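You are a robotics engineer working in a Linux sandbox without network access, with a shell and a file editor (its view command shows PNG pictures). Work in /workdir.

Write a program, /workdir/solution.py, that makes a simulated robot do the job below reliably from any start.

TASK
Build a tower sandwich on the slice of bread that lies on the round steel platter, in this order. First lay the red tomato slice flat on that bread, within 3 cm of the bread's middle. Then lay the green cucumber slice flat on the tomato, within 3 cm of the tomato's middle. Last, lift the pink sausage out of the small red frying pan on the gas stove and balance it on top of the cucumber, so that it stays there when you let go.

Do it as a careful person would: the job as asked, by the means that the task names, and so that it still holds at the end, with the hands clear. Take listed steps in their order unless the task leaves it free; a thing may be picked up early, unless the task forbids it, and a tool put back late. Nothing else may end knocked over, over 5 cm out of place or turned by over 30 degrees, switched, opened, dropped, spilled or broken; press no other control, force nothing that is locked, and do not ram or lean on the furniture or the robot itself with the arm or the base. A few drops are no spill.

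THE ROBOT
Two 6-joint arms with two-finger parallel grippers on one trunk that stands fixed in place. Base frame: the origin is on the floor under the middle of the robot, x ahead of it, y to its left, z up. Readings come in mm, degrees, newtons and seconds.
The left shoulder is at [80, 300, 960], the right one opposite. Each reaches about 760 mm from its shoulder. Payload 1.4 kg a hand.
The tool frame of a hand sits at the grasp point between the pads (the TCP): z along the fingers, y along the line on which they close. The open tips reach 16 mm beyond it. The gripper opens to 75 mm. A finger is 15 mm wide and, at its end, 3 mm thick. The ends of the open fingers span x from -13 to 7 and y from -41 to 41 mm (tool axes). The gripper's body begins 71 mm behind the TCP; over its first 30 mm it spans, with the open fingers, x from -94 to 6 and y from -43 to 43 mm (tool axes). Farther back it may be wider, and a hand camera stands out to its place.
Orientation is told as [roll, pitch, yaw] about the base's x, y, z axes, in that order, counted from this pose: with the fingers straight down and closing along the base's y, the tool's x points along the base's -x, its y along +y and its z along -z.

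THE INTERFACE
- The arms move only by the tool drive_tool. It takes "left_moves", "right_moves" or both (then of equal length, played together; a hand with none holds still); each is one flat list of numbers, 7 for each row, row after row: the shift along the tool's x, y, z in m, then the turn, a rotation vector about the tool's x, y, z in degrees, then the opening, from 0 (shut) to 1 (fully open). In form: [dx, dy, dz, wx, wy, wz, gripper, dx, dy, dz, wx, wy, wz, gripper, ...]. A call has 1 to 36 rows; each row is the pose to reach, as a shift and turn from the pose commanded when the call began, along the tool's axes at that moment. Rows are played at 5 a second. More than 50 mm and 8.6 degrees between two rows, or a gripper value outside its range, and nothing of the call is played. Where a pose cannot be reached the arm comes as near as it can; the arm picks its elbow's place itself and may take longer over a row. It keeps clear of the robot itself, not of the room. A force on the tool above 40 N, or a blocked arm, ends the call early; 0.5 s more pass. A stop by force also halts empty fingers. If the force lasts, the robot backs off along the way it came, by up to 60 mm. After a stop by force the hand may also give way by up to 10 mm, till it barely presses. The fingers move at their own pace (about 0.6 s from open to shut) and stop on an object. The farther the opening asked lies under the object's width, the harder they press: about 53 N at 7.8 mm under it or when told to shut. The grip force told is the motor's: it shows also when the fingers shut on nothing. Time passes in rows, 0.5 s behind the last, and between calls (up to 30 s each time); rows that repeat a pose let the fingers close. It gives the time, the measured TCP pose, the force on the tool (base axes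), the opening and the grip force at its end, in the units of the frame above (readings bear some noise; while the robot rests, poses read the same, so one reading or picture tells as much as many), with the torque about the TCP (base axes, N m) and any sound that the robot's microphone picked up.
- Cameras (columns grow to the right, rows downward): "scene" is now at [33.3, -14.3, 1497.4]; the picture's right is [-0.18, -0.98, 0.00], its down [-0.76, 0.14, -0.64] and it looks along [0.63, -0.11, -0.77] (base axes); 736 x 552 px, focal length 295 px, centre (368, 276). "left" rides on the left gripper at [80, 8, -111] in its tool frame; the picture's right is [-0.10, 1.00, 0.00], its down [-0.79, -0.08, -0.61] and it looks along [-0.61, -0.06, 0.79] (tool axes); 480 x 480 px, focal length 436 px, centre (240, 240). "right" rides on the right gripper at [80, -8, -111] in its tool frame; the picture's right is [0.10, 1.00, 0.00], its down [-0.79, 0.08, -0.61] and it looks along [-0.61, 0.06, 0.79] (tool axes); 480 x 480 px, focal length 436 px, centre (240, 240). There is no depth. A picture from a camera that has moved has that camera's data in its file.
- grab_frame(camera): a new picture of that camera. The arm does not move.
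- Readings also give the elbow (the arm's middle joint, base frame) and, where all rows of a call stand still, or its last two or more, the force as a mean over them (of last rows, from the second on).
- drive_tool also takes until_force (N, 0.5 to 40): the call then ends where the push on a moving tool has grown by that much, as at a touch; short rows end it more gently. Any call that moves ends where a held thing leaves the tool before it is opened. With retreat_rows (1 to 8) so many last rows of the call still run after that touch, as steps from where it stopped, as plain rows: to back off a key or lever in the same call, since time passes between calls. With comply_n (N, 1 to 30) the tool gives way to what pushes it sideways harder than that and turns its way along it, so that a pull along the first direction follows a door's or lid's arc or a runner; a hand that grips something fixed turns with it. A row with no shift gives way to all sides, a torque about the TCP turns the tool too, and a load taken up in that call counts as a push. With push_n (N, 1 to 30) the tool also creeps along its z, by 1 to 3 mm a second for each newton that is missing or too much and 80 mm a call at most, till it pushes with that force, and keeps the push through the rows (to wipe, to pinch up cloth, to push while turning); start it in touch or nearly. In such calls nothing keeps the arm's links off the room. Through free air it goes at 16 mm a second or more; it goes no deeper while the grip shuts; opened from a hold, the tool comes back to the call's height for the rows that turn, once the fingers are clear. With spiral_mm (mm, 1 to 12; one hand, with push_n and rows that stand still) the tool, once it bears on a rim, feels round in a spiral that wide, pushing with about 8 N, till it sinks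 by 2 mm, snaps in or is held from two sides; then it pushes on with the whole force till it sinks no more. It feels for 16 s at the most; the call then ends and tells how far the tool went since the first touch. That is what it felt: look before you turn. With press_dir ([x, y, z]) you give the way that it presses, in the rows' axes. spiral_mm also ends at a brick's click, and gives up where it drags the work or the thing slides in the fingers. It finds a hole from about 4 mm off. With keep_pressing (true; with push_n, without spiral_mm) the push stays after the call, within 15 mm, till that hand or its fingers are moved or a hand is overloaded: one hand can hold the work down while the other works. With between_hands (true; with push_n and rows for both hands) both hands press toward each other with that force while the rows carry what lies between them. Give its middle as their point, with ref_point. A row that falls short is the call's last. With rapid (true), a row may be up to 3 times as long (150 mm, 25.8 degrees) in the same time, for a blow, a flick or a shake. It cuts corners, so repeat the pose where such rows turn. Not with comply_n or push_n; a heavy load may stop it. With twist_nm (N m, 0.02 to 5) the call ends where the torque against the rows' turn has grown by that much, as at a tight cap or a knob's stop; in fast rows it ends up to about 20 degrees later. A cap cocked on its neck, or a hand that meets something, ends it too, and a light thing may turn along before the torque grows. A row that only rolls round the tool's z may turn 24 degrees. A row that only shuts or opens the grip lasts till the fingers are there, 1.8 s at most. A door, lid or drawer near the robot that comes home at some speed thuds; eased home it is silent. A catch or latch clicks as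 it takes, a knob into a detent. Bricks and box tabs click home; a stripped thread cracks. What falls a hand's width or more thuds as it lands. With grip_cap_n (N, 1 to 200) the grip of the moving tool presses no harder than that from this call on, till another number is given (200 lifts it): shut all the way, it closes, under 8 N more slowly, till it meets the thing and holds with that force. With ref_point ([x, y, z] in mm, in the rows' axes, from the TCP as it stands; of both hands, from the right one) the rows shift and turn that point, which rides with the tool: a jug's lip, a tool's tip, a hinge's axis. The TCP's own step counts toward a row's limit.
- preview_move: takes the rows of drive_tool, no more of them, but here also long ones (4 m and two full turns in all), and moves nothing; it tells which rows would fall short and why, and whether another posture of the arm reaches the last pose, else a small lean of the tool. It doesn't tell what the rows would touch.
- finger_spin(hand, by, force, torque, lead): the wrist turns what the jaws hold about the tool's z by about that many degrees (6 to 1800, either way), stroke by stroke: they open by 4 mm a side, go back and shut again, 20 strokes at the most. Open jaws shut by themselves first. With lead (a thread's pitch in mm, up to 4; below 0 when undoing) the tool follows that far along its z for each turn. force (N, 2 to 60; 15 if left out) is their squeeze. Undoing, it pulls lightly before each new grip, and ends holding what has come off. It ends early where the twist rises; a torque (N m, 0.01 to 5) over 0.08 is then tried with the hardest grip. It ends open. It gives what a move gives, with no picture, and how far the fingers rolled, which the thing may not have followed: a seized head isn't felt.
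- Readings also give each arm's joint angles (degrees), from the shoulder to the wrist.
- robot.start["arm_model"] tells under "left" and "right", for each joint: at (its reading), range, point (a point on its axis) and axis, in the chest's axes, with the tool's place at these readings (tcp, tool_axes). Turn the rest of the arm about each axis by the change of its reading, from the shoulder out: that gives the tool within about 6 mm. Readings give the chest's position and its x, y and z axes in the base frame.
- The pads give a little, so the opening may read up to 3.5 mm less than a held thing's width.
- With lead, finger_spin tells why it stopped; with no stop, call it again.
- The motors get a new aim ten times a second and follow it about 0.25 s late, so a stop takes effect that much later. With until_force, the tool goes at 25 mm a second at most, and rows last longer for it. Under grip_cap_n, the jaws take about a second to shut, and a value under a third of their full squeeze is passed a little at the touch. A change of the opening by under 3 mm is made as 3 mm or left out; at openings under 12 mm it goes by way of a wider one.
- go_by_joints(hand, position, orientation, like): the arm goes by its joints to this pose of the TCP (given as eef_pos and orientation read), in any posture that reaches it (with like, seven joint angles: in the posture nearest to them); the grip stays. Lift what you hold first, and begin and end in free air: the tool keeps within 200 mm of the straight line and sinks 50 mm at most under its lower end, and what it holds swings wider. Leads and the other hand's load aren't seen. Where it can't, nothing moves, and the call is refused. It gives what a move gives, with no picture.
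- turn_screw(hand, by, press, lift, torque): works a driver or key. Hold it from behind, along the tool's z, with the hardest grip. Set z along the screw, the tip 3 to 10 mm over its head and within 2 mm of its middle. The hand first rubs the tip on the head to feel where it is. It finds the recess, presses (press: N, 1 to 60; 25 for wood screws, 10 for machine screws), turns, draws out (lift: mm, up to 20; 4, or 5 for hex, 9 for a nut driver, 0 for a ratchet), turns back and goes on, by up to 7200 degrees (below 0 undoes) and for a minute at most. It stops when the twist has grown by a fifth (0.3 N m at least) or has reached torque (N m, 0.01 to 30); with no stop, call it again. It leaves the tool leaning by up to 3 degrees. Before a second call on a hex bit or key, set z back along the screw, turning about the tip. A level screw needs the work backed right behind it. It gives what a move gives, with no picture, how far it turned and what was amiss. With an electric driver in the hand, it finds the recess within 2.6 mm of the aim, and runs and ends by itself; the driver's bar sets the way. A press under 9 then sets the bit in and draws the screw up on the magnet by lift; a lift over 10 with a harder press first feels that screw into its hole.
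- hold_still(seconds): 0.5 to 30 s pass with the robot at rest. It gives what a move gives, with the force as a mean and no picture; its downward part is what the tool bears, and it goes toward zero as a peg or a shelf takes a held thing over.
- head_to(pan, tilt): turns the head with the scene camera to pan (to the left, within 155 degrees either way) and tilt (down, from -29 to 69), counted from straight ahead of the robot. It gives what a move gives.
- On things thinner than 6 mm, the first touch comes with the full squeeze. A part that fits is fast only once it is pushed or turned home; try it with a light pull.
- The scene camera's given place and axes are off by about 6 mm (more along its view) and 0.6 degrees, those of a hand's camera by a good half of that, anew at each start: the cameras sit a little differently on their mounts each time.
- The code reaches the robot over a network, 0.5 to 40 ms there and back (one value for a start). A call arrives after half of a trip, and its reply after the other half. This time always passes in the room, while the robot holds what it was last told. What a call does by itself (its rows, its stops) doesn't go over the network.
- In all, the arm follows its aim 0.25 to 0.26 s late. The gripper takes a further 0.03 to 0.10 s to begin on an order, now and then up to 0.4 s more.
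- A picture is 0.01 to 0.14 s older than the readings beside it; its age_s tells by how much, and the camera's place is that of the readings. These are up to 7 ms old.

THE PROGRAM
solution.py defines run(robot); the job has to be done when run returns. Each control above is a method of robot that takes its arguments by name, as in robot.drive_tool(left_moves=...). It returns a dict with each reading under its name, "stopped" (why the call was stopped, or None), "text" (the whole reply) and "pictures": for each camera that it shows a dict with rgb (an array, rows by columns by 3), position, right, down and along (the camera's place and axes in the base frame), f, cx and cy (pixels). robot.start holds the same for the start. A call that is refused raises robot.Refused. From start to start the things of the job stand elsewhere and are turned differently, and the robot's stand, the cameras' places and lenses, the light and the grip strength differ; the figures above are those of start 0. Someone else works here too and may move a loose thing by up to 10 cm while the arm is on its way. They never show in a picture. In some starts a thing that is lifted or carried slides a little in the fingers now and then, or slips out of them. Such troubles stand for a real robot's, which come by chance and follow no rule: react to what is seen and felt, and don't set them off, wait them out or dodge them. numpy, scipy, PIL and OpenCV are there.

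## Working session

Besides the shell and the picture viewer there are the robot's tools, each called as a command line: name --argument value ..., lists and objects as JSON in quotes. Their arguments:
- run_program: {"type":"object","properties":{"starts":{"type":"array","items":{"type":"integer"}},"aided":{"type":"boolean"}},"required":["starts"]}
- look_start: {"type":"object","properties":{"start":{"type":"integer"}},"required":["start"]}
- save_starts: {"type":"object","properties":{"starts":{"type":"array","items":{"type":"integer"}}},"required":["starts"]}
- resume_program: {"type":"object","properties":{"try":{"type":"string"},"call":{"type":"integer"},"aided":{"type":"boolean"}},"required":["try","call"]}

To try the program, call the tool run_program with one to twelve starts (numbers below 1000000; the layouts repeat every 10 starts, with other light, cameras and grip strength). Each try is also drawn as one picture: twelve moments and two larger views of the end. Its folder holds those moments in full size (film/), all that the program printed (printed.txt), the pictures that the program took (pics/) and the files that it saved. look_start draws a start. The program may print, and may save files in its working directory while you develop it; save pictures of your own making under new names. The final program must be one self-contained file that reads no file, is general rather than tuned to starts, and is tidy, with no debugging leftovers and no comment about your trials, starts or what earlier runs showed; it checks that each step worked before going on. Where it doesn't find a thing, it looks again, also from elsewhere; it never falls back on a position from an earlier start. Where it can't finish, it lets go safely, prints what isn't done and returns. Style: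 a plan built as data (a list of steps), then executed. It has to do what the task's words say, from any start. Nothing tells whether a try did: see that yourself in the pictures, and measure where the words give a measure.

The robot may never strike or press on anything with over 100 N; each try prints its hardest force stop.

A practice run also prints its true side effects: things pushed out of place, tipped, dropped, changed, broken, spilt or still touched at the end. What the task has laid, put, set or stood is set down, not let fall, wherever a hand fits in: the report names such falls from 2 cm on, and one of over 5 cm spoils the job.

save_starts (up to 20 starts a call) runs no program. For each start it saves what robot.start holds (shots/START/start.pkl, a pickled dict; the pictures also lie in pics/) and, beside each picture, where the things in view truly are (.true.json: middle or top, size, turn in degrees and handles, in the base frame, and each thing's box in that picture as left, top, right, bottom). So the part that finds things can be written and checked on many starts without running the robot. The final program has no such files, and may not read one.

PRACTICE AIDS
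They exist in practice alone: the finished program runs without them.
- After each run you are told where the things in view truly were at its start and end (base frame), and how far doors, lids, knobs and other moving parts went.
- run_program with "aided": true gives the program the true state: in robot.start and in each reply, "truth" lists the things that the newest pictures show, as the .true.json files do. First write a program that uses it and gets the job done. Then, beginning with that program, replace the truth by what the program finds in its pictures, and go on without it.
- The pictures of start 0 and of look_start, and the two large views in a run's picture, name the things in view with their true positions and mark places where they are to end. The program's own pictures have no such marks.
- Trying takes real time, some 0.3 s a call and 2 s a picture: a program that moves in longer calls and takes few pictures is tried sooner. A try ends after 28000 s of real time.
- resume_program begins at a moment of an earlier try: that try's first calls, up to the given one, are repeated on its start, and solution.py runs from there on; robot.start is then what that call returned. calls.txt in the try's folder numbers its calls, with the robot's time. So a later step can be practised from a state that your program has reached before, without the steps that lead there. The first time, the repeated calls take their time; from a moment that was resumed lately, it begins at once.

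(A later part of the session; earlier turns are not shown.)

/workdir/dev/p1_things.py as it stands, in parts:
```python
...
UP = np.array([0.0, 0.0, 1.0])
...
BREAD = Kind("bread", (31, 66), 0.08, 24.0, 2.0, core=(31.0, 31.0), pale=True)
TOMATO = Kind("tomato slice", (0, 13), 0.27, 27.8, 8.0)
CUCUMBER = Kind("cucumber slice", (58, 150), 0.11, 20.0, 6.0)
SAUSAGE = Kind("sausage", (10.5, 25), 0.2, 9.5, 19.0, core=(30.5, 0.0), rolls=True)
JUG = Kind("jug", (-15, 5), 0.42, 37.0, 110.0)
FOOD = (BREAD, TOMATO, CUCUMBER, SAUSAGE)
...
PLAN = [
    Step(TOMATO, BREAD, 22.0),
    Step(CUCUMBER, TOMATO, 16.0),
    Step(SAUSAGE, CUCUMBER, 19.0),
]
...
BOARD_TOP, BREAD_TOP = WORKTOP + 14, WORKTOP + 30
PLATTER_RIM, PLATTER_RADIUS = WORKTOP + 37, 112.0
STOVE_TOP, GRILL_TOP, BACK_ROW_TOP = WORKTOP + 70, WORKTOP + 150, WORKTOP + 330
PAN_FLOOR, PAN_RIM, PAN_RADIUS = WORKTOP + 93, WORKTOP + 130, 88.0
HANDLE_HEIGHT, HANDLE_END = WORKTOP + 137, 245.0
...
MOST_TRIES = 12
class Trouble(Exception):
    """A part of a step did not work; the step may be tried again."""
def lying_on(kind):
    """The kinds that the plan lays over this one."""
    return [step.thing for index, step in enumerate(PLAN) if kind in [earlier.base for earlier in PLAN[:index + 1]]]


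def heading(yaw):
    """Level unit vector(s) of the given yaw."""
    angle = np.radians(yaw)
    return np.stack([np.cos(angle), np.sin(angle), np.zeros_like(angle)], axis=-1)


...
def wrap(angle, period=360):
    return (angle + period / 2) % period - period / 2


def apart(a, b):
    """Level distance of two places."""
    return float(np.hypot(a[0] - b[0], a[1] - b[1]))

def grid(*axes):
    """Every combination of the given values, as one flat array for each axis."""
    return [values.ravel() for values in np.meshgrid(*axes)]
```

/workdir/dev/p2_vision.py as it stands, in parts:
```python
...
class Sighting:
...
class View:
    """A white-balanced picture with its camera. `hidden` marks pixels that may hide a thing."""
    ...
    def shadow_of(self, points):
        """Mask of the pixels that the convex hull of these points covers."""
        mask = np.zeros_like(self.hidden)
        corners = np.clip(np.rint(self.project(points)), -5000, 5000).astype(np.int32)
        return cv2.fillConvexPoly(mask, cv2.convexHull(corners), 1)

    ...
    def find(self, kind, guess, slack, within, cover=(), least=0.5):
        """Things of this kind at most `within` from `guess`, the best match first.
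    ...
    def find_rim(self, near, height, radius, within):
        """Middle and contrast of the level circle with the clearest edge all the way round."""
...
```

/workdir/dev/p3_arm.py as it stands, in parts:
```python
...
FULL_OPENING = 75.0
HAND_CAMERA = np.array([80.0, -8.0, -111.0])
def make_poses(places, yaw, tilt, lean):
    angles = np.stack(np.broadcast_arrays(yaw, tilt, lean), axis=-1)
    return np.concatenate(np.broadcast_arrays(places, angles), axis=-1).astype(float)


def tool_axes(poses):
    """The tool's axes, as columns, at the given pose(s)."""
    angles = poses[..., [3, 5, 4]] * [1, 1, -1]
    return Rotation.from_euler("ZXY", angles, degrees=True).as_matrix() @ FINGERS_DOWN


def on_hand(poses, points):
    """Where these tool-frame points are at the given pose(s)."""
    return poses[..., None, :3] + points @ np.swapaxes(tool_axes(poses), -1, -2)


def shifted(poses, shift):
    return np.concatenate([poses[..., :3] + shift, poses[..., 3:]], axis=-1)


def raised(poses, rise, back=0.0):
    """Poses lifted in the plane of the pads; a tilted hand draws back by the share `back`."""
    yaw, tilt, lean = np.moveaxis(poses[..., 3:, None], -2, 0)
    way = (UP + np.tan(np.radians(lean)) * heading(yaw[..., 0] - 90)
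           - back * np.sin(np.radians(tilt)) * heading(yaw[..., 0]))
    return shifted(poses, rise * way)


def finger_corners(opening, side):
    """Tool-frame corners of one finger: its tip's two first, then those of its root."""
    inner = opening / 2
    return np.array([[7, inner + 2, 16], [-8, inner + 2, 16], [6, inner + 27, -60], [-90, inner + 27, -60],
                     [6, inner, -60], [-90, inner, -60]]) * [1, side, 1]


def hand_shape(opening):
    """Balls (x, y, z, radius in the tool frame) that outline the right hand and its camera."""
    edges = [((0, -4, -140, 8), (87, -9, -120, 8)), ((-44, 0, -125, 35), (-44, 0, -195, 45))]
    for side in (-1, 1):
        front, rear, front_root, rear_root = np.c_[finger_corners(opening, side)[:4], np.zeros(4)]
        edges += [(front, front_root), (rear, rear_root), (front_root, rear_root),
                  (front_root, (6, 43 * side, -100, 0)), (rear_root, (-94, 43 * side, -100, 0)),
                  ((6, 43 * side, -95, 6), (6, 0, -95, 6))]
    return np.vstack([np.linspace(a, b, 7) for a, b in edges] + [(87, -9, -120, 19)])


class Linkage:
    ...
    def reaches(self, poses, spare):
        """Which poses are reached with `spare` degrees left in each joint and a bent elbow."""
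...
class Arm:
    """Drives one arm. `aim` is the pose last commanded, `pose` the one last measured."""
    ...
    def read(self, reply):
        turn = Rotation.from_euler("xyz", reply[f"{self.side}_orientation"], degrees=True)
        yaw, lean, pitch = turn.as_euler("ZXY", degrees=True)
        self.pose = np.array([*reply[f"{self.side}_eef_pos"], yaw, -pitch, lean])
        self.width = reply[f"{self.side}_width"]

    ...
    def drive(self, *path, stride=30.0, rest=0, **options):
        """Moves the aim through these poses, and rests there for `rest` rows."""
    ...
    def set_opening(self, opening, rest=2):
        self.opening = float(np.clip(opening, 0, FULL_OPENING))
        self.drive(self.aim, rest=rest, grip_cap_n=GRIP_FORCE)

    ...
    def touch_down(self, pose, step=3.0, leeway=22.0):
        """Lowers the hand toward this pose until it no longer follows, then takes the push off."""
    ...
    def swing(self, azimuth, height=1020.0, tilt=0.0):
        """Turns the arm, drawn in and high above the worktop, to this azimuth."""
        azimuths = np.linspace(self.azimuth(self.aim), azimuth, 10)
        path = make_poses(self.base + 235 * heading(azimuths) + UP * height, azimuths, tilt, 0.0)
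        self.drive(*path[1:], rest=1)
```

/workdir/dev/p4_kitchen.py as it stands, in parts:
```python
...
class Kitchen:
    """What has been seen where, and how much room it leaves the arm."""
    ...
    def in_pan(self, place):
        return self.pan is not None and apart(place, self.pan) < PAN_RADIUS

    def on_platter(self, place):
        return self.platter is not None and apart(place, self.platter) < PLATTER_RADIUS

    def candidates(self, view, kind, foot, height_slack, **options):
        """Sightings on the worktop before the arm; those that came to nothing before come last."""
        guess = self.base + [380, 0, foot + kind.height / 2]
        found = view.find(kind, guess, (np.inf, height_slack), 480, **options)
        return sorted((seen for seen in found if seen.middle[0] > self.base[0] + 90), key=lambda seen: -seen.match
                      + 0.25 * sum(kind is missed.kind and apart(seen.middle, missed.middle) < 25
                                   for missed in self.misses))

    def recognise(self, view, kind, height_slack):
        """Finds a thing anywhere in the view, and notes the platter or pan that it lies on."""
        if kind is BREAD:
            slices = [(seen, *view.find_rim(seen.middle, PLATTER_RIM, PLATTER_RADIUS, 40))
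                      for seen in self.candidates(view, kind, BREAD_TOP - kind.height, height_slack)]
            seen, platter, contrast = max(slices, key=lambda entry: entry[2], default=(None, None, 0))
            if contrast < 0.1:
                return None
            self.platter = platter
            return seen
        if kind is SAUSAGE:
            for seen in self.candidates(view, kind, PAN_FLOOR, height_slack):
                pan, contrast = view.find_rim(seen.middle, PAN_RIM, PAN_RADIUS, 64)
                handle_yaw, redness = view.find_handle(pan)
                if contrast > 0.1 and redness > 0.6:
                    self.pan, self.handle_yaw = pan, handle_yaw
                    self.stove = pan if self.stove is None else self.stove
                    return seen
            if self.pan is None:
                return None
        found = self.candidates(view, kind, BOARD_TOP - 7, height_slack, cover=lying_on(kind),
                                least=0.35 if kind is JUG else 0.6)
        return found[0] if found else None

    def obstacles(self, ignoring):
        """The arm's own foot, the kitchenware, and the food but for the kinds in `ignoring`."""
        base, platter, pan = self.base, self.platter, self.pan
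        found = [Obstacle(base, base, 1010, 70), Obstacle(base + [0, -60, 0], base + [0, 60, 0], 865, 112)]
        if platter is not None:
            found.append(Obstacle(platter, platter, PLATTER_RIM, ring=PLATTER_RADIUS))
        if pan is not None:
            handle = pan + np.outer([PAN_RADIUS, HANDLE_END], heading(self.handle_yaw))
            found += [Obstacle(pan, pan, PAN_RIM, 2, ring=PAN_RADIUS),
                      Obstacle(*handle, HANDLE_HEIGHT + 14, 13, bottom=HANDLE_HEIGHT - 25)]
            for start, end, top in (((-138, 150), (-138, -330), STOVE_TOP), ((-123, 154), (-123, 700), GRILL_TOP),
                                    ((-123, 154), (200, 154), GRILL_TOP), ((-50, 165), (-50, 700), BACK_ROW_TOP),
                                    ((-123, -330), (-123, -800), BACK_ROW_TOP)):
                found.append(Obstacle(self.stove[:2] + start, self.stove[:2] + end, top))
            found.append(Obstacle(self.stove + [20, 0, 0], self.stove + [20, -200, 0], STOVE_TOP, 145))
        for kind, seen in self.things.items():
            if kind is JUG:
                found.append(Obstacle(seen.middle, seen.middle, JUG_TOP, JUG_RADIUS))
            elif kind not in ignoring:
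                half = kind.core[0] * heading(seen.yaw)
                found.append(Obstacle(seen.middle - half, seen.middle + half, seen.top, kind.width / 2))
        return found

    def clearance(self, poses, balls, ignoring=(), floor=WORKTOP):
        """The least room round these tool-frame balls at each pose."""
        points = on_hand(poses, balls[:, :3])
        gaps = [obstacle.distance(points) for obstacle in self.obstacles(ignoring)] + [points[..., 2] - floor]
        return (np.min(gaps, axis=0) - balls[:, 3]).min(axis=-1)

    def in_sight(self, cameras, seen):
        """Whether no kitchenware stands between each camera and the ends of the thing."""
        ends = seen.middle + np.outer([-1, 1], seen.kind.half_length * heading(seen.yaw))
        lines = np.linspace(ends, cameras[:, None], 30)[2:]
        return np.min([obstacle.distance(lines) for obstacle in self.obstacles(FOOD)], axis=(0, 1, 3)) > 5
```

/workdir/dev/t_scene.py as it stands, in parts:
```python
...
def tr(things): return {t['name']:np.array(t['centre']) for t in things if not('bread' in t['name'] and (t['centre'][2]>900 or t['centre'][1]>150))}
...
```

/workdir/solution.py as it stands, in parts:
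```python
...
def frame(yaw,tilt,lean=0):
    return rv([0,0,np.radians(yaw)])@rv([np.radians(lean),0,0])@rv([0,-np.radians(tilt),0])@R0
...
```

View /workdir/view/a.png

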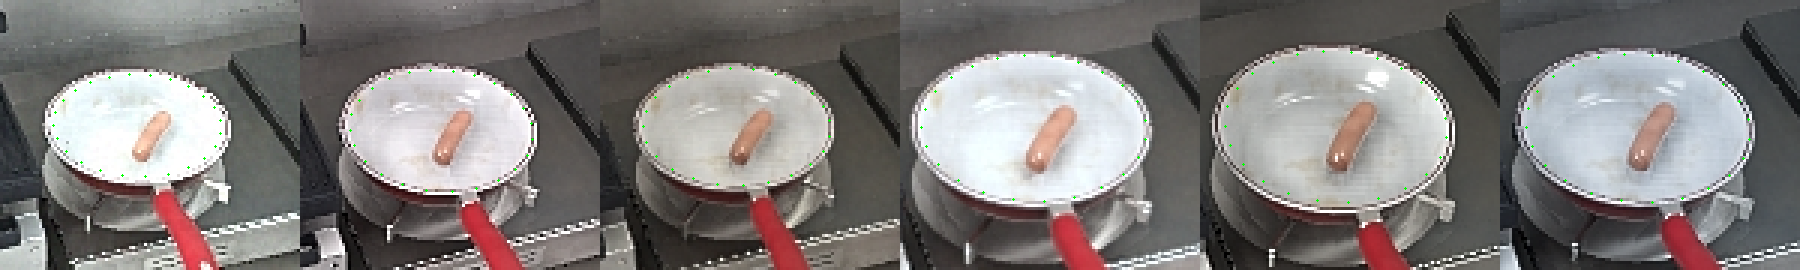

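```bash
cd /workdir/dev; cat > m4.py <<'E'
from t_scene import *
for t in json.load(open('../shots/5/pics/000_scene.true.json'))['things']+json.load(open('../shots/1/pics/000_scene.true.json'))['things']:
    if any(k in t['name'] for k in('pan','jug','platter','sausage','stove')): print({k:v for k,v in t.items() if k!='box'})
for s in (0,2,4,7,8,13):
    L=pickle.load(open(f'../runs/004_start{s}/log.pkl','rb'))
    r=[r for r in L[1:] if 'scene' in r.get('pictures',{})][0]; T=tr(r['truth']); p=r['pictures']['scene']
    v=View(p); K=Kitchen(np.array([60.,-300,0]))
    a=K.candidates(v,SAUSAGE,PAN_FLOOR,3,least=.2)[0]
    print(s,' '.join(f'{R}:{k:.2f}{(c-a.middle)[:2]}' for R in (92,95,98,101) for c,k in [v.find_rim(a.middle,PAN_RIM,R,64)]),end=' | ')
    for b in K.candidates(v,BREAD,828,3): print(b.middle,round(b.match,2),' '.join(f'{k:.2f}' for R in (104,108,112,116,120) for c,k in [v.find_rim(b.middle,PLATTER_RIM,R,40)]),end='; ')
    print([(j.middle,round(j.match,2)) for j in K.candidates(v,JUG,807,3,least=.1)])
E
python3 m4.py
```

```text
{'name': 'sausage', 'centre': [738.0, -348.0, 903.0], 'corners': [[758.0, -378.0, 906.0], [769.0, -365.0, 902.0], [718.0, -319.0, 901.0], [706.0, -331.0, 906.0]], 'top_z': 914.0}
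{'name': 'steel platter', 'centre': [468.0, -25.0, 825.0], 'size': [241.0, 222.0, 23.0], 'yaw': -180.0, 'tilt': 0, 'foot_top_z': [814.0, 837.0]}
{'name': 'jug lid', 'centre': [452.0, -680.0, 980.0], 'size': [102.0, 102.0, 29.0], 'yaw': -180.0, 'tilt': 0, 'foot_top_z': [965.0, 994.0]}
{'name': 'drink jug', 'centre': [452.0, -680.0, 883.0], 'size': [97.0, 95.0, 165.0], 'yaw': -180.0, 'tilt': 0, 'foot_top_z': [800.0, 965.0]}
{'name': 'stove knob', 'centre': [604.0, -575.0, 846.0], 'handles': [[596.0, -575.0, 846.0]], 'moves': 'turns', 'axis': [1.0, 0.0, 0.0], 'pivot': [616.0, -575.0, 846.0], 'now': 0.0, 'shut_open': [0.0, 150.0]}
{'name': 'sausage', 'centre': [738.0, -348.0, 903.0], 'corners': [[758.0, -378.0, 906.0], [768.0, -365.0, 902.0], [718.0, -320.0, 901.0], [706.0, -332.0, 906.0]], 'top_z': 914.0}
{'name': 'steel platter', 'centre': [468.0, -25.0, 825.0], 'size': [241.0, 222.0, 23.0], 'yaw': 180.0, 'tilt': 0, 'foot_top_z': [814.0, 837.0]}
{'name': 'red frying pan', 'centre': [651.0, -320.0, 920.0], 'size': [348.0, 181.0, 62.0], 'yaw': 174.0, 'tilt': 0, 'foot_top_z': [889.0, 951.0]}
0 92:0.17[-8. 20.] 95:0.32[-8. 20.] 98:0.50[-8. 20.] 101:0.39[-8. 20.] | [(array([ 453., -684.,  862.]), np.float64(0.36))]
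2 92:0.36[-8. 24.] 95:0.50[-12.  20.] 98:0.36[-12.  24.] 101:0.25[-12.  24.] | [362.  -8. 829.] 1.0 0.29 0.25 0.33 0.21 0.19; []
4 92:0.37[-8. 20.] 95:0.53[-12.  24.] 98:0.39[-12.  24.] 101:0.23[-16.  24.] | [470.  26. 829.] 1.0 0.21 0.20 0.19 0.18 0.18; []
7 92:0.44[-12.  24.] 95:0.50[-12.  20.] 98:0.38[-12.  24.] 101:0.18[-16.  24.] | [419.  21. 829.] 1.0 0.25 0.24 0.24 0.22 0.20; [(array([ 417., -712.,  862.]), np.float64(0.28))]
8 92:0.27[-12.  24.] 95:0.49[-8. 24.] 98:0.50[-12.  24.] 101:0.32[-8. 24.] | [326.  17. 829.] 1.0 0.37 0.35 0.37 0.26 0.18; [ 275. -285.  829.] 0.5 0.03 0.03 0.03 0.03 0.04; []
13 92:0.40[-8. 20.] 95:0.51[-12.  20.] 98:0.34[-8. 20.] 101:0.20[-16.  24.] | [373. -23. 829.] 1.0 0.33 0.28 0.27 0.24 0.21; []
```

```bash
cd /workdir/dev; sed -i 's/WORKTOP + 130, 88.0/WORKTOP + 130, 95.0/; s/0.42, 37.0, 110.0/0.42, 38.0, 125.0/' p1_things.py; sed -i 's/Obstacle(pan, pan, PAN_RIM, 2, ring=PAN_RADIUS)/Obstacle(pan, pan, PAN_RIM, 3, ring=PAN_RADIUS - 3)/; s/contrast > 0.1 and redness/contrast > 0.15 and redness/' p4_kitchen.py
cat > p5_cook.py <<'E'
# ---------------------------------------------------------------- planning the hand's poses

def pinch_point(tilt):
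    """The spot between the fingertips, in the tool frame, that belongs over a thing's middle."""
    return np.stack(np.broadcast_arrays(np.minimum(tilt / 6, 6.0), 0.0, 16.0), axis=-1)


def opening_for(kind):
    return min(kind.width + 28, FULL_OPENING)


def hovering(poses, kind):
    """Poses from which the thing is seen between the fingers, and from which they go down."""
    return raised(poses, 20 + 1.5 * kind.height, back=0.45)


def on_surface(place, height, yaw, tilt, lean, opening):
    """Poses with the pinch point over this place and the lower fingertip at this height."""
    poses = make_poses(place, yaw, tilt, lean)
    poses = shifted(poses, -(tool_axes(poses) @ pinch_point(poses[..., 4])[..., None])[..., 0])
    tips = np.vstack([finger_corners(opening, side)[:2] for side in (-1, 1)])
    return raised(poses, height - on_hand(poses, tips)[..., 2].min(axis=-1, keepdims=True))


class Planner:
    """Chooses poses and paths that the arm reaches and that keep clear of the kitchen."""

    def __init__(self, arm, kitchen):
        self.arm, self.kitchen = arm, kitchen

    def ranked(self, poses, cost, kind, opening):
        """Indices of the workable poses for taking or leaving a thing, the best first."""
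        shape = hand_shape(opening)
        ignoring = FOOD if self.kitchen.on_platter(poses[0]) else [kind]
        room = np.minimum(self.kitchen.clearance(poses, shape, ignoring, floor=0),
                          self.kitchen.clearance(poses, shape[shape[:, 3] > 0], ignoring, BOARD_TOP))
        indices = np.flatnonzero(room > 4)
        cost = cost + 2.5 * (22 - room).clip(0)
        if len(indices):
            both = np.vstack([poses[indices], hovering(poses[indices], kind)])
            easy, possible = (self.arm.linkage.reaches(both, spare).reshape(2, -1).all(axis=0) for spare in (6, 2))
            cost[indices] += 25 * ~easy
            indices = indices[possible]
        return indices[np.argsort(cost[indices])]

    def grip(self, seen, goal, shunned=()):
        """A pose for taking the thing, such that the hand can lay it at `goal` as it lay."""
        kind, natural = seen.kind, self.arm.azimuth(seen.middle)
        if kind.rolls:
            yaws = natural + wrap(seen.yaw - natural, 180) + np.array([-180, 0, 180])
            yaw, tilt, lean, short = grid(yaws[np.abs(yaws - natural) < 110], np.arange(0, 61, 3),
                                          np.arange(-24, 25, 4), [0, 7, 14])
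        else:
            yaw, tilt, lean, short = grid(natural + np.arange(-90, 91, 10), np.arange(0, 46, 3), [0], [0])
        poses = on_surface(seen.middle - short[:, None] * heading(yaw), seen.foot, yaw, tilt, lean, opening_for(kind))
        cost = tilt + 1.2 * np.abs(lean) + 0.12 * np.abs(yaw - natural) + 0.7 * short
        for earlier in shunned:
            cost += 30 * (np.abs(wrap(yaw - earlier[3], 180)) < 35) * (not kind.rolls)
        hopeless = set()
        for pose in poses[self.ranked(poses, cost, kind, opening_for(kind))]:
            if tuple(pose[4:]) not in hopeless:
                if self.lay(kind, goal, pose) is not None:
                    return pose
                hopeless.add(tuple(pose[4:]))
        raise Trouble(f"the hand has no way to take the {kind.name} where it lies")

    def lay(self, kind, goal, grip):
        """A pose for setting a thing taken with `grip` down on the point `goal`, or None."""
        turn = np.arange(-90, 91, 6)
        poses = on_surface(goal, goal[2], self.arm.azimuth(goal) + turn, grip[4], grip[5], kind.width)
        order = self.ranked(poses, 0.12 * np.abs(turn), kind, kind.width + 25)
        return poses[order[0]] if len(order) else None

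    def viewpoint(self, seen, like, balls):
        """A pose, turned much like the pose `like`, from which the hand camera sees the thing well."""
        turn, tilt, slant, distance = grid([-40, -20, 0, 20, 40], like[4] + np.arange(-30, 31, 5),
                                           [17, 22, 27], np.arange(210, 400, 30))
        sight = HAND_CAMERA + distance[:, None] * np.c_[-np.sin(np.radians(slant)), 0 * slant, np.cos(np.radians(slant))]
        poses = make_poses(seen.middle, like[3] + turn, tilt, like[5])
        poses = shifted(poses, -(tool_axes(poses) @ sight[..., None])[..., 0])
        cameras = on_hand(poses, HAND_CAMERA[None])[:, 0]
        outline = (seen.middle - cameras)[:, None] + seen.kind.half_length * heading(np.arange(0, 360, 45))
        outline = outline @ tool_axes(poses)
        fit = ((np.degrees(np.arctan2(-outline[..., 0], outline[..., 2])).min(axis=1) > 11.5)
               & (tilt > -6) & (tilt + slant < 62) & (self.kitchen.clearance(poses, balls) > 18)
               & self.kitchen.in_sight(cameras, seen))
        if fit.any():
            fit[fit] = self.arm.linkage.reaches(poses[fit], 4)
        if not fit.any():
            raise Trouble(f"the hand camera has no view of the {seen.kind.name}")
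        cost = distance + 3 * np.abs(tilt - like[4]) + 2 * np.abs(turn) - 2 * slant
        return poses[fit][cost[fit].argmin()]

    def path(self, goal, balls):
        """A low way round the arm's foot to this pose, rising over whatever stands between."""
        arm, start = self.arm, self.arm.pose
        count = int(max(np.linalg.norm(goal[:3] - start[:3]) / 20, np.abs(goal[3:] - start[3:]).sum() / 6)) + 3
        share = np.linspace(0, 1, count)
        poses = np.linspace(start, goal, count)
        outward = heading(np.linspace(arm.azimuth(start), arm.azimuth(goal), count))
        radius = np.linspace(apart(start, arm.base), apart(goal, arm.base), count)
        ends = self.kitchen.clearance(np.array([start, goal]), balls) - 2
        margin = np.minimum(25, np.minimum(ends[0] + 6 * np.arange(count), ends[1] + 6 * np.arange(count)[::-1]))
        rises = np.arange(0, 200, 6.0)
        for pull in (0, 25, 50, -40, 90, 140, -80, 200):
            bulge = np.minimum(1, 5 * np.minimum(share, 1 - share))
            poses[:, :2] = (arm.base + (radius - pull * bulge)[:, None] * outward)[:, :2]
            lifted = shifted(np.repeat(poses[:, None], len(rises), axis=1), rises[:, None] * UP)
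            room = self.kitchen.clearance(lifted.reshape(-1, 6), balls).reshape(count, -1)
            clear = room >= margin[:, None]
            if not clear.any(axis=1).all():
                continue
            needed = rises[clear.argmax(axis=1)]
            steps = np.abs(np.subtract.outer(np.arange(count), np.arange(count)))
            path = shifted(poses, (needed - 18 * steps).max(axis=1)[:, None] * UP)
            if (self.kitchen.clearance(path, balls) >= margin - 3).all() and arm.linkage.reaches(path[1:-1], 1).all():
                return [*path, goal]
        raise Trouble("the arm has no clear way to its goal")


# ---------------------------------------------------------------- doing the job

@dataclass
class Load:
    """What the hand holds, how it was taken, and where its middle is in the tool frame."""
    kind: Kind
    grip: np.ndarray
    middle: np.ndarray
    width: float


class Cook:
    HEAD_POSES = ((-18, 52), (-40, 60), (5, 45))
    SEARCH_AZIMUTHS = (-35, 0, 35)
    PARKED_AZIMUTH = 88

    def __init__(self, robot):
        self.robot = robot
        self.arm, self.idle_arm = Arm(robot, "right"), Arm(robot, "left")
        self.kitchen = Kitchen(self.arm.base)
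        self.planner = Planner(self.arm, self.kitchen)
        self.things = self.kitchen.things
        self.load = None
        self.done = set()
        self.failed_grips = []

    # ---- moving

    def outline(self):
        """Balls round the hand and what it holds."""
        if self.load is None:
            return hand_shape(self.arm.width)
        kind, grip = self.load.kind, self.load.grip
        surface = Rotation.from_rotvec(UP * np.radians(grip[3])).apply(kind.surface()[::5])
        held = self.load.middle + surface @ tool_axes(grip)
        return np.vstack([hand_shape(self.arm.width), np.c_[held, np.zeros(len(held))]])

    def travel(self, goal):
        offset = self.arm.aim - self.arm.pose
        path = self.planner.path(goal, self.outline())
        shares = np.linspace(1, 0, len(path))
        self.arm.drive(*[pose + share * offset for pose, share in zip(path, shares)][1:], rest=1)
        self.check_load()

    def park(self):
        """Takes the working hand up and out of the head camera's view."""
        arm = self.arm
        if arm.pose[2] < 990 or apart(arm.pose, arm.base) > 300:
            azimuth = np.clip(arm.azimuth(arm.pose), -40, 30)
            self.travel(make_poses(arm.base + 235 * heading(azimuth) + UP * 1020, azimuth, 0.0, 0.0))
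        arm.swing(-self.PARKED_AZIMUTH)

    def check_load(self):
        if self.load and self.arm.width < self.load.width - 0.4 * self.load.kind.width:
            raise Trouble(f"the {self.load.kind.name} slipped out of the hand")

    # ---- looking

    def picture(self, camera):
        view = View(self.robot.grab_frame(camera=camera)["pictures"][camera])
        if camera == self.arm.side:
            for side in (-1, 1):
                view.hidden |= view.shadow_of(on_hand(self.arm.pose, finger_corners(self.arm.width, side)))
        return view

    def survey(self, step):
        """Finds what the step needs: with the head first, then with the hand from several sides."""
        laid = {done.thing for done in self.done}
        wanted = [kind for kind in (*FOOD, JUG) if kind not in laid]
        needed = {BREAD, step.thing, step.base}

        def note(view, height_slack):
            for kind in list(wanted):
                seen = self.kitchen.recognise(view, kind, height_slack)
                if seen:
                    self.things[kind] = seen
                    wanted.remove(kind)
            return not needed.intersection(wanted)

        self.park()
        for pan, tilt in self.HEAD_POSES:
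            self.robot.head_to(pan=pan, tilt=tilt)
            if note(self.picture("scene"), 3):
                return
        for azimuth in self.SEARCH_AZIMUTHS:
            self.arm.swing(azimuth, tilt=8.0)
            if note(self.picture(self.arm.side), 10):
                return
        raise Trouble("not found: " + ", ".join(kind.name for kind in needed.intersection(wanted)))

    def sight(self, view, kind, slack, within):
        """Looks for a thing near where it was last seen, and notes where it is now."""
        before = self.things[kind]
        found = view.find(kind, before.middle, slack, within, lying_on(kind))
        if not found:
            return None
        shift = (found[0].middle - before.middle) * [1, 1, 0]
        if kind is SAUSAGE and self.kitchen.in_pan(before.middle) and np.linalg.norm(shift) < 45:
            self.kitchen.pan = self.kitchen.pan + shift
        self.things[kind] = found[0]
        return found[0]

    def approach(self, kind, like):
        """Brings the hand camera near a thing and looks at it, if need be from another side."""
        for turn in (0, 25):
            self.travel(self.planner.viewpoint(self.things[kind], like + [0, 0, 0, turn, 0, 0], self.outline()))
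            view = self.picture(self.arm.side)
            if self.sight(view, kind, (60, 10), 130):
                return view
        self.kitchen.misses.append(self.things.pop(kind))
        self.done -= {step for step in PLAN if step.thing is kind}
        raise Trouble(f"the {kind.name} is not where it was seen")

    # ---- taking and laying

    def pick_up(self, kind, goal):
        arm, opening = self.arm, opening_for(kind)
        arm.set_opening(opening, rest=0)
        self.approach(kind, self.planner.grip(self.things[kind], goal, self.failed_grips))
        grip = self.planner.grip(self.things[kind], goal, self.failed_grips)
        self.failed_grips.append(grip)
        planned = self.things[kind].middle
        self.travel(hovering(grip, kind))
        seen = self.sight(self.picture(arm.side), kind, (8, 6), 25)
        if not seen:
            raise Trouble(f"the {kind.name} is no longer under the hand")
        grip = shifted(grip, seen.middle - planned)
        arm.drive(arm.aim + raised(grip, 16) - arm.pose)
        arm.touch_down(grip)
        self.picture(arm.side)
        if kind.rolls:
            arm.set_opening(kind.width + 8)
            arm.touch_down(arm.pose)
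        arm.set_opening(0, rest=6)
        if abs(arm.width - kind.width) > 7:
            raise Trouble(f"the fingers did not close on the {kind.name}")
        middle = pinch_point(grip[4]) + (UP * kind.height / 2) @ tool_axes(grip)
        self.load = Load(kind, arm.pose, middle, arm.width)
        del self.things[kind]
        self.failed_grips.clear()
        self.lift(kind)
        self.check_load()

    def lift(self, kind):
        """Rises from a surface to where the hand may travel."""
        low = self.arm.aim
        self.arm.drive(raised(low, 20), raised(hovering(low, kind), 6), stride=10, rest=1)

    def over(self, base, pose):
        """The pose, turned like this one, at which the load rests on the middle of `base`."""
        middle = base.middle + UP * (base.kind.height + self.load.kind.height) / 2
        return np.append(middle - tool_axes(pose) @ self.load.middle, pose[3:])

    def lay_on(self, base):
        arm, load = self.arm, self.load
        pose = self.planner.lay(load.kind, top_of(self.things[base]), load.grip)
        if pose is None:
            raise Trouble(f"the hand has no way to reach the {base.name}")
        self.approach(base, pose)
        self.travel(hovering(self.over(self.things[base], pose), load.kind))
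        view = self.picture(arm.side)
        self.sight(view, base, (8, 6), 25)
        held = view.find(load.kind, on_hand(arm.pose, load.middle[None])[0], (12, 4), 30)
        if held:
            load.middle = (held[0].middle - arm.pose[:3]) @ tool_axes(arm.pose)
        pose = self.over(self.things[base], pose)
        self.set_down(pose)

    def set_down(self, pose):
        """Lowers the load at this pose until it rests, lets go and rises."""
        arm, load = self.arm, self.load
        arm.drive(arm.aim + raised(pose, 16) - arm.pose)
        arm.touch_down(pose)
        self.check_load()
        self.things[load.kind] = Sighting(load.kind, on_hand(arm.pose, load.middle[None])[0], arm.pose[3])
        self.load = None
        arm.set_opening(arm.width + (10 if load.kind.rolls else 14))
        self.picture(arm.side)
        self.lift(load.kind)

    def inspect(self, step, like):
        """Whether the step's thing is seen to lie on its base; earlier steps are checked again."""
        self.arm.set_opening(FULL_OPENING, rest=0)
        view = self.approach(step.thing, like)
        upper = self.things[step.thing]
        for earlier in PLAN[PLAN.index(step)::-1]:
            lower = self.sight(view, earlier.base, (30, 6), 70)
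            if upper and lower:
                lies_right = apart(upper.middle, lower.middle) <= earlier.tolerance
                (self.done.add if lies_right else self.done.discard)(earlier)
            upper = lower
        return step in self.done

    def carry_out(self, step):
        self.survey(step)
        base = self.things[step.base]
        upright = make_poses(base.middle, self.arm.azimuth(base.middle), 5.0, 0.0)
        if apart(self.things[step.thing].middle, base.middle) < 45 and self.inspect(step, upright):
            return
        self.pick_up(step.thing, top_of(base))
        self.lay_on(step.base)
        upright[3] = self.arm.pose[3]
        if not self.inspect(step, upright):
            raise Trouble(f"the {step.thing.name} is not seen in its place on the {step.base.name}")

    def let_go(self):
        """Puts back what the hand still holds, and lifts the open hand clear."""
        arm, load = self.arm, self.load
        arm.drive(arm.aim, rest=2)
        if load and arm.width > 0.6 * load.width:
            self.travel(hovering(load.grip, load.kind))
            self.set_down(load.grip)
        elif load is None:
            arm.set_opening(max(arm.opening, arm.width + 12))
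            arm.drive(raised(arm.aim, 25, back=0.45), stride=10)
        self.load = None


def top_of(seen):
    return np.append(seen.middle[:2], seen.top)


def run(robot):
    cook = Cook(robot)
    cook.idle_arm.swing(cook.PARKED_AZIMUTH - 20)
    for _ in range(MOST_TRIES):
        step = next((step for step in PLAN if step not in cook.done), None)
        if step is None:
            break
        try:
            cook.carry_out(step)
            print(f"The {step.thing.name} lies on the {step.base.name}.")
        except (Trouble, robot.Refused) as trouble:
            print(f"Trouble with the {step.thing.name}: {trouble}.")
            cook.let_go()
    cook.park()
    for step in PLAN:
        if step not in cook.done:
            print(f"Not done: the {step.thing.name} does not lie on the {step.base.name}.")
E
cat > harness.py <<'E'


# ======== development harness
import pickle, traceback
np.set_printoptions(suppress=True, precision=1, linewidth=200)
_run = run
LOG = []; TRUTH = {}; DBG = open('debug.txt', 'w')
def dbg(*a): print(*a, file=DBG, flush=True)
NAMES = {'slice of tomato': TOMATO, 'slice of cucumber': CUCUMBER, 'sausage': SAUSAGE, 'slice of bread': BREAD}
class Spy:
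    def __init__(s, r): s.r = r; s.start = r.start; s.Refused = r.Refused; s.n = 0
    def __getattr__(s, name):
        def call(**kw):
            out = getattr(s.r, name)(**kw); s.n += 1
            for t in out.get('truth') or []:
                if t['name'] in NAMES and not ('bread' in t['name'] and (t['centre'][2] > 900 or t['centre'][1] > 200)):
                    if name == 'grab_frame': TRUTH[NAMES[t['name']]] = np.array(t['centre'])
            LOG.append(dict(out, call=name, n=s.n))
            if name == 'grab_frame': dbg(f'#{s.n} pic', kw['camera'])
            if name == 'drive_tool' and 'right_moves' in kw:
                s.last = out
                if out['stopped'] or 'reach' in out['text'] or 'sound' in out['text']: dbg(f'#{s.n} !!', out['stopped'], [l for l in out['text'].split('\n') if 'reach' in l or 'sound' in l])
            return out
        return call
def _wrap(cls, name, show):
    f = getattr(cls, name)
    def g(self, *a, **k):
        try: out = f(self, *a, **k)
        except Trouble as e: dbg(name, 'TROUBLE', e); raise
        show(self, out, *a, **k); return out
    setattr(cls, name, g)
def _seen(s): return None if s is None else f'{s.middle} y{s.yaw:.0f} m{s.match:.2f} err{s.middle - TRUTH[s.kind] if s.kind in TRUTH else ""}'
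_wrap(Arm, 'drive', lambda s, o, *a, **k: s.side == 'right' and dbg(f'  #{s.robot.n} t{s.robot.last["t"]:.0f} at', s.pose, 'lag', (s.pose - s.aim)[:3], 'w', s.width, 'F', s.robot.last['right_ft_force'], s.robot.last['right_gripper_force']))
_wrap(Kitchen, 'recognise', lambda s, o, v, kind, *a: dbg('recognise', kind.name, _seen(o)))
_wrap(Cook, 'sight', lambda s, o, v, kind, *a: dbg('sight', kind.name, _seen(o)))
_wrap(Planner, 'grip', lambda s, o, *a: dbg('GRIP', o))
_wrap(Planner, 'viewpoint', lambda s, o, *a: dbg('VIEW', o))
_wrap(Planner, 'path', lambda s, o, *a: dbg('PATH', len(o), 'zmax', max(p[2] for p in o).round()))
_wrap(Cook, 'over', lambda s, o, *a: dbg('OVER', o, 'load', s.load.middle))
_wrap(Arm, 'touch_down', lambda s, o, p, **k: dbg('TOUCH', s.pose, 'off', (s.pose - p)))
def run(robot):
    spy = Spy(robot)
    try: _run(spy)
    except Exception: traceback.print_exc(); dbg(traceback.format_exc())
    pickle.dump([robot.start] + LOG, open('log.pkl', 'wb'))
E
cat > build.sh <<'E'
#!/bin/sh
cd /workdir/dev
cat p1_things.py p2_vision.py p3_arm.py p4_kitchen.py p5_cook.py > ../solution.py
[ "$1" = final ] || cat harness.py >> ../solution.py
python3 -c "import ast;ast.parse(open('../solution.py').read())"; wc -l ../solution.py
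E
chmod +x build.sh; ./build.sh
cat > t_plan.py <<'E'
import pickle,time,sys
exec(''.join(open(f).read() for f in ('p1_things.py','p2_vision.py','p3_arm.py','p4_kitchen.py','p5_cook.py')))
np.set_printoptions(suppress=True,precision=0,linewidth=220)
class R: pass
TOM=[(410,-439),(452,-552),(363,-488),(360,-377),(491,-456),(412,-505),(381,-441),(473,-439),(224,-364),(343,-414)]
OFF=[(0,0),(0,0),(-100,0),(-100,0),(0,50),(0,0),(-50,50),(-50,50),(-150,50),(-100,0)]
def world(s):
    r=R(); r.start=pickle.load(open(f'../shots/{s}/start.pkl','rb')); c=Cook(r); o=np.array([*OFF[s%10],0.]); K=c.kitchen
    K.platter=o+[468,-25,837]; K.pan=K.stove=o+[728,-328,930]; K.handle_yaw=173
    for k,p,y in((BREAD,o+[468,-27,829],0),(TOMATO,np.array([*TOM[s%10],804.]),0),(CUCUMBER,o+[420,-220,817],0),(SAUSAGE,o+[738,-348,903],-41),(JUG,o+[452,-680,862],0)): c.things[k]=Sighting(k,p,y)
    return c
def sim(c,verbose=True):
    P=c.planner; a=c.arm
    def go(g):
        p=P.path(g,c.outline()); a.pose=a.aim=g; return f'{max(q[2] for q in p):.0f}'
    for st in PLAN:
        t0=time.time(); a.pose=a.aim=make_poses(a.base+235*heading(-88)+UP*1020,-88,0,0); a.width=opening_for(st.thing); o=[]
        try:
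            goal=top_of(c.things[st.base]); g=P.grip(c.things[st.thing],goal); o+=['grip',g]
            v=P.viewpoint(c.things[st.thing],g,c.outline()); o+=['view',(v-g)[:5],go(v),go(hovering(g,st.thing))]
            c.load=Load(st.thing,g,pinch_point(g[4])+(UP*st.thing.height/2)@tool_axes(g),st.thing.width); del c.things[st.thing]; a.width=st.thing.width
            l=P.lay(st.thing,goal,g); o+=['lay',l[3].round()]
            v=P.viewpoint(c.things[st.base],l,c.outline()); o+=['view',(v-l)[:5],go(v),go(hovering(l,st.thing))]
            c.load=None; c.things[st.thing]=Sighting(st.thing,goal+UP*st.thing.height/2,l[3]); a.width=75
            v=P.viewpoint(c.things[st.thing],make_poses(goal,l[3],5.,0.),c.outline()); o+=['insp',v[4],go(v)]
            az=np.clip(a.azimuth(a.pose),-40,30); go(make_poses(a.base+235*heading(az)+UP*1020,az,0.,0.))
        except Trouble as e:
            o+=['TROUBLE',e]; c.load=None; c.things[st.thing]=Sighting(st.thing,goal+UP*st.thing.height/2,0)
        if verbose or 'TROUBLE' in [x for x in o if isinstance(x,str)]: print(st.thing.name[:3],*o,f'{time.time()-t0:.1f}s')
if __name__=='__main__':
  for s in (0,1,2,4,7,8): print('layout',s); sim(world(s))
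E
python3 t_plan.py
```

```text
957 ../solution.py
layout 0
tom grip [ 410. -439.  816.  -22.    0.    0.] view [-11.  13.  64.   0.   0.] 1020 880 lay -56.0 view [  6.  10.  60. -20.  -5.] 957 906 insp -5.0 911 1.3s
cuc grip [ 420. -220.  830.   13.    0.    0.] view [-17.   4.  63.   0.   0.] 1020 906 lay -56.0 view [  6.  10.  57. -20.  -5.] 911 911 insp -5.0 918 1.1s
sau grip [ 728. -348.  918.  -41.   48.   24.] view [-41.  18.  49.   0. -10.] 1037 967 lay 34.0 view [-24. -35.  53.   0.  -5.] 994 916 insp 10.0 926 1.3s
layout 1
tom grip [ 452. -552.  816.   37.    0.    0.] view [-4.  7. 72.  0.  0.] 1020 888 lay -56.0 view [  6.  10.  60. -20.  -5.] 953 906 insp -5.0 911 1.8s
cuc grip [ 420. -220.  830.   13.    0.    0.] view [-17.   4.  63.   0.   0.] 1020 906 lay -56.0 view [  6.  10.  57. -20.  -5.] 911 911 insp -5.0 918 1.0s
sau grip [ 728. -348.  918.  -41.   48.   24.] view [-41.  18.  49.   0. -10.] 1037 967 lay 34.0 view [-24. -35.  53.   0.  -5.] 994 916 insp 10.0 926 1.3s
layout 2
tom grip [ 363. -488.  816.  -12.    0.    0.] view [-13.  11.  64.   0.   0.] 1020 880 lay 42.0 view [-17.  -4.  59.   0.   0.] 998 905 insp 5.0 908 1.1s
cuc grip [ 320. -220.  830.   17.    0.    0.] view [-17.   3.  63.   0.   0.] 1020 900 lay 42.0 view [-17.  -4.  56.   0.   0.] 910 910 insp 5.0 915 1.0s
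sau grip [ 629. -340.  910.  -41.   39.    0.] view [-24.  32.  59.   0.   0.] 1020 969 lay 42.0 view [-40. -25.  46.   0.   0.] 1038 909 insp 5.0 928 1.5s
layout 4
tom grip [ 489. -455.  817.  -20.   15.    0.] view [-28.  19.  56.   0.   0.] 1020 874 lay 38.0 view [-31. -14.  51.   0.   0.] 999 899 insp 15.0 904 1.3s
cuc grip [ 418. -171.  831.   20.   15.    0.] view [-34.  -4.  55.   0.   0.] 1020 887 lay 38.0 view [-31. -14.  48.   0.   0.] 904 904 insp 15.0 911 1.2s
sau grip [ 728. -298.  918.  -41.   48.   24.] view [-41.  18.  49.   0. -10.] 1053 967 lay 38.0 view [-21. -37.  53.   0.  -5.] 995 916 insp 15.0 923 1.5s
layout 7
tom grip [ 471. -439.  817.    1.   21.    0.] view [-39.   7.  52.   0.   0.] 1020 870 lay 42.0 view [-34. -20.  47.   0.   0.] 998 895 insp 5.0 908 1.1s
cuc grip [ 370. -170.  830.   23.    0.    0.] view [-17.   1.  63.   0.   0.] 1020 893 lay -36.0 view [-18.  23.  52.   0.  10.] 906 906 insp 15.0 911 1.1s
sau grip [ 676. -291.  915.  -41.   42.   12.] view [-51.  35.  71.   0.  -5.] 1044 986 lay 42.0 view [-27. -30.  58.   0.   0.] 997 920 insp 10.0 926 1.4s
layout 8
tom grip [ 224. -364.  816.    9.    0.    0.] view [ 0.  8. 72.  0.  0.] 1020 902 lay 51.0 view [-16.  -7.  59.   0.   0.] 998 905 insp 5.0 908 1.0s
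cuc grip [ 270. -170.  830.   32.    0.    0.] view [-17.  -1.  63.   0.   0.] 1020 893 lay 51.0 view [-16.  -7.  56.   0.   0.] 910 910 insp 5.0 915 1.1s
sau grip [ 585. -296.  911.  -41.   30.    0.] view [-31.  37.  50.   0.   0.] 1043 961 lay 51.0 view [-36. -32.  38.   0.   0.] 1081 910 insp 5.0 928 1.5s
```

```bash
cd /workdir/dev; python3 - <<'E'
s=open('p5_cook.py').read()
a=s.index('        rises = np.arange(0, 200, 6.0)'); b=s.index('# ---------------------------------------------------------------- doing')
s=s[:a]+'''        rises = np.arange(0, 220, 7.0)
        bulge = np.minimum(1, 4 * np.minimum(share, 1 - share))
        slopes = 18 * np.abs(np.subtract.outer(np.arange(count), np.arange(count)))
        options = []
        for pull in (0, 25, 50, 80, 120, 180, -40, -80):
            poses[:, :2] = (arm.base + (radius - pull * bulge)[:, None] * outward)[:, :2]
            lifted = shifted(np.repeat(poses[:, None], len(rises), axis=1), rises[:, None] * UP)
            clear = self.kitchen.clearance(lifted.reshape(-1, 6), balls).reshape(count, -1) >= margin[:, None]
            rise = (rises[clear.argmax(axis=1)] - slopes).max(axis=1)
            path = shifted(poses, rise[:, None] * UP)
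            if (self.kitchen.clearance(path, balls) >= margin - 3).all() and arm.linkage.reaches(path[1:-1], 1).all():
                toward_edge = max(0, min(start[0], goal[0]) - 25 - path[:, 0].min())
                options.append((rise.max() + 0.25 * abs(pull) + 2 * toward_edge, path))
                if rise.max() < 15:
                    break
        if not options:
            raise Trouble("the arm has no clear way to its goal")
        return [*min(options, key=lambda option: option[0])[1], goal]


'''+s[b:]
open('p5_cook.py','w').write(s)
E
cat > k2.py <<'E'
from t_plan import *
c=world(0); S=c.things[SAUSAGE]; K=c.kitchen
for short in (0,7,14):
  print('short',short,' tilt',np.arange(42,61,3))
  for lean in (0,4,8,12,16,20,24):
    tilt=np.arange(42,61,3.); yaw=np.full(len(tilt),-41.)
    P=on_surface(S.middle-short*heading(yaw),S.foot,yaw,tilt,lean,47)
    room=K.clearance(P,hand_shape(47),[SAUSAGE],0); both=np.vstack([P,hovering(P,SAUSAGE)])
    e,p=(c.arm.linkage.reaches(both,s).reshape(2,-1).all(0) for s in (6,2))
    print('  lean',lean,' '.join(f"{r:3.0f}{'E' if a else 'p' if b else '-'}" for r,a,b in zip(room,e,p)))
P=on_surface(S.middle,S.foot,-41.,51.,12.,47); B=hand_shape(47); pts=on_hand(P,B[:,:3])
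for i,o in enumerate(K.obstacles([SAUSAGE])):
    d=o.distance(pts)-B[:,3]
    if d.min()<35: print(i,d.min().round(),B[d.argmin()])
E
python3 k2.py; python3 t_plan.py | cut -c1-200 | grep -v cuc
```

```text
short 0  tilt [42 45 48 51 54 57 60]
  lean 0  19-  17-  12-   7-   3-  -2-  -7-
  lean 4  20-  16-  11-   6-   1-  -4-  -8p
  lean 8  20-  15-   9-   4-  -1-  -5p -10E
  lean 12  19-  14-   9-   3-  -2p  -7E -11E
  lean 16  16-  13-   7-   2p  -3E  -7E -12E
  lean 20  12-  10-   7p   2E  -4E  -7E -12E
  lean 24   8-   6p   5E   1E  -4E  -9E -13E
short 7  tilt [42 45 48 51 54 57 60]
  lean 0  20-  16-  11-   6-   2-  -2-  -7p
  lean 4  19-  14-  10-   6-   1-  -4-  -8p
  lean 8  18-  13-   8-   4-  -1-  -5p -10E
  lean 12  16-  11-   7-   2-  -3p  -7E -12E
  lean 16  14-  10-   6-   0p  -5E  -9E -12E
  lean 20  10-   8-   4p  -1E  -5E  -9E -14E
  lean 24   6-   4p   2E  -0E  -5E  -9E -13E
short 14  tilt [42 45 48 51 54 57 60]
  lean 0  16-  11-   7-   3-  -0-  -4-  -9p
  lean 4  16-  11-   6-   2-  -2-  -6p  -8E
  lean 8  15-  11-   6-   1-  -1p  -5E -10E
  lean 12  15-  10-   6-   2p  -3E  -7E -12E
  lean 16  12-   9-   4p  -0E  -5E  -9E -14E
  lean 20   9-   6p   3E  -2E  -6E -10E -14E
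  lean 24   6p   3E   0E  -3E  -7E -12E -15E
3 13.0 [  6. -50. -60.   0.]
4 3.0 [  6. -43. -95.   6.]
10 24.0 [  7. -26.  16.   0.]
layout 0
tom grip [ 410. -439.  816.  -22.    0.    0.] view [-11.  13.  64.   0.   0.] 1020 880 lay -56.0 view [  6.  10.  60. -20.  -5.] 969 906 insp -5.0 911 1.4s
sau grip [ 728. -348.  918.  -41.   48.   24.] view [-41.  18.  49.   0. -10.] 1020 967 lay 34.0 view [-24. -35.  53.   0.  -5.] 995 916 insp 10.0 926 2.2s
layout 1
tom grip [ 452. -552.  816.   37.    0.    0.] view [-4.  7. 72.  0.  0.] 1020 888 lay -56.0 view [  6.  10.  60. -20.  -5.] 922 906 insp -5.0 911 2.0s
sau grip [ 728. -348.  918.  -41.   48.   24.] view [-41.  18.  49.   0. -10.] 1020 967 lay 34.0 view [-24. -35.  53.   0.  -5.] 995 916 insp 10.0 926 2.3s
layout 2
tom grip [ 363. -488.  816.  -12.    0.    0.] view [-13.  11.  64.   0.   0.] 1020 880 lay 42.0 view [-17.  -4.  59.   0.   0.] 997 905 insp 5.0 908 1.8s
sau grip [ 629. -340.  910.  -41.   39.    0.] view [-24.  32.  59.   0.   0.] 1020 969 lay 42.0 view [-40. -25.  46.   0.   0.] 987 909 insp 5.0 928 2.1s
layout 4
tom grip [ 489. -455.  817.  -20.   15.    0.] view [-28.  19.  56.   0.   0.] 1020 874 lay 38.0 view [-31. -14.  51.   0.   0.] 933 899 insp 15.0 904 1.7s
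sau grip [ 728. -298.  918.  -41.   48.   24.] view [-41.  18.  49.   0. -10.] 1020 967 lay 38.0 view [-21. -37.  53.   0.  -5.] 999 916 insp 15.0 923 2.5s
layout 7
tom grip [ 471. -439.  817.    1.   21.    0.] view [-39.   7.  52.   0.   0.] 1020 870 lay 42.0 view [-34. -20.  47.   0.   0.] 999 895 insp 5.0 908 1.6s
sau grip [ 676. -291.  915.  -41.   42.   12.] view [-51.  35.  71.   0.  -5.] 1020 986 lay 42.0 view [-27. -30.  58.   0.   0.] 992 920 insp 10.0 926 2.3s
layout 8
tom grip [ 224. -364.  816.    9.    0.    0.] view [ 0.  8. 72.  0.  0.] 1020 888 lay 51.0 view [-16.  -7.  59.   0.   0.] 972 905 insp 5.0 908 1.5s
sau grip [ 585. -296.  911.  -41.   30.    0.] view [-31.  37.  50.   0.   0.] 1020 961 lay 51.0 view [-36. -32.  38.   0.   0.] 993 910 insp 5.0 928 2.3s
```

```bash
cd /workdir/dev; sed -i 's/((6, 43 \* side, -95, 6), (6, 0, -95, 6))/((2, 39 * side, -97, 4), (2, 0, -97, 4))/' p3_arm.py; ./build.sh; cat >> ../solution.py <<'E'
_run2 = _run
def _run(robot):
    cook = Cook(robot); cook.idle_arm.swing(68); cook.survey(PLAN[2])
    pan = cook.kitchen.pan
    for off, yaw, tilt in (([-130, -120, 30], 55, 55), ([-110, -110, 15], 65, 62)):
        cook.travel(make_poses(pan + off, yaw, tilt, 0.)); cook.picture('right')
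    cook.park()
    robot.start = robot.head_to(pan=-18, tilt=52) | {'arm_model': robot.start['arm_model'], 'chest position': robot.start['chest position'], 'chest axes': robot.start['chest axes']}
E
echo
```

```text
960 ../solution.py
```

run_program --starts '[2]' --aided true

```text
start 2: the program ran to its end; ended at 32 s after 11 calls; force stops 0; side effects: none; picture: runs/006_start2/film.png
truly, at the start (base frame, mm): slice of tomato middle [363.0, -488.0, 804.0], turned 42.0 degrees; slice of bread middle [368.0, -27.0, 824.0]; slice of cucumber middle [320.0, -220.0, 817.0], turned 180.0 degrees; sausage middle [638.0, -348.0, 903.0]; chopping board middle [363.0, -88.0, 807.0], turned 180.0 degrees; right press dial middle [511.0, -115.0, 864.0], turned to 0.0 degrees (shut 0.0, open 240.0); left press dial middle [511.0, 150.0, 864.0], turned to 0.0 degrees (shut 0.0, open 240.0); steel platter middle [368.0, -25.0, 825.0], turned 180.0 degrees; red frying pan middle [551.0, -320.0, 920.0], turned 174.0 degrees; drip tray middle [529.0, 46.0, 915.0], turned 180.0 degrees; slice of bread middle [618.0, 113.0, 1004.0]; slice of bread middle [619.0, 114.0, 991.0]; slice of bread middle [619.0, 113.0, 979.0]; slice of bread middle [619.0, 113.0, 966.0]; cartridge lever middle [505.0, -507.0, 828.0], slid to 30.0 (shut 0.0, open 30.0); slice of bread middle [562.0, 537.0, 810.0]
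truly, at the end (base frame, mm): slice of tomato middle [363.0, -488.0, 804.0], turned 42.0 degrees; slice of bread middle [368.0, -27.0, 824.0]; slice of cucumber middle [320.0, -220.0, 817.0], turned 180.0 degrees; sausage middle [638.0, -348.0, 903.0]; jug lid middle [352.0, -680.0, 980.0], turned 180.0 degrees; drink jug middle [352.0, -680.0, 883.0], turned 180.0 degrees; right counter drawer middle [404.0, 647.0, 676.0], slid to 0.0 (shut 0.0, open 380.0)
truly, parts that move: right press dial turns from 0 (shut) to 240 (open) degrees: 0 at the start, 0 to 0 on the way, 0 at the end; left press dial turns from 0 (shut) to 240 (open) degrees: 0 at the start, 0 to 0 on the way, 0 at the end; cartridge lever slides from 0 (shut) to 30 (open) mm: 30 at the start, 30 to 30 on the way, 30 at the end; stove knob turns from 0 (shut) to 150 (open) degrees: 0 at the start, 0 to 0 on the way, 0 at the end; right counter drawer slides from 0 (shut) to 380 (open) mm: 0 at the start, 0 to 0 on the way, 0 at the end; right press lid turns from 0 (shut) to 42 (open) degrees: 20.5 at the start, 20.5 to 20.5 on the way, 20.5 at the end; cartridge cover turns from 0 (shut) to 92 (open) degrees: -0 at the start, -0 to -0 on the way, -0 at the end; griddle dial turns from 0 (shut) to 240 (open) degrees: 0 at the start, 0 to 0 on the way, 0 at the end
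```

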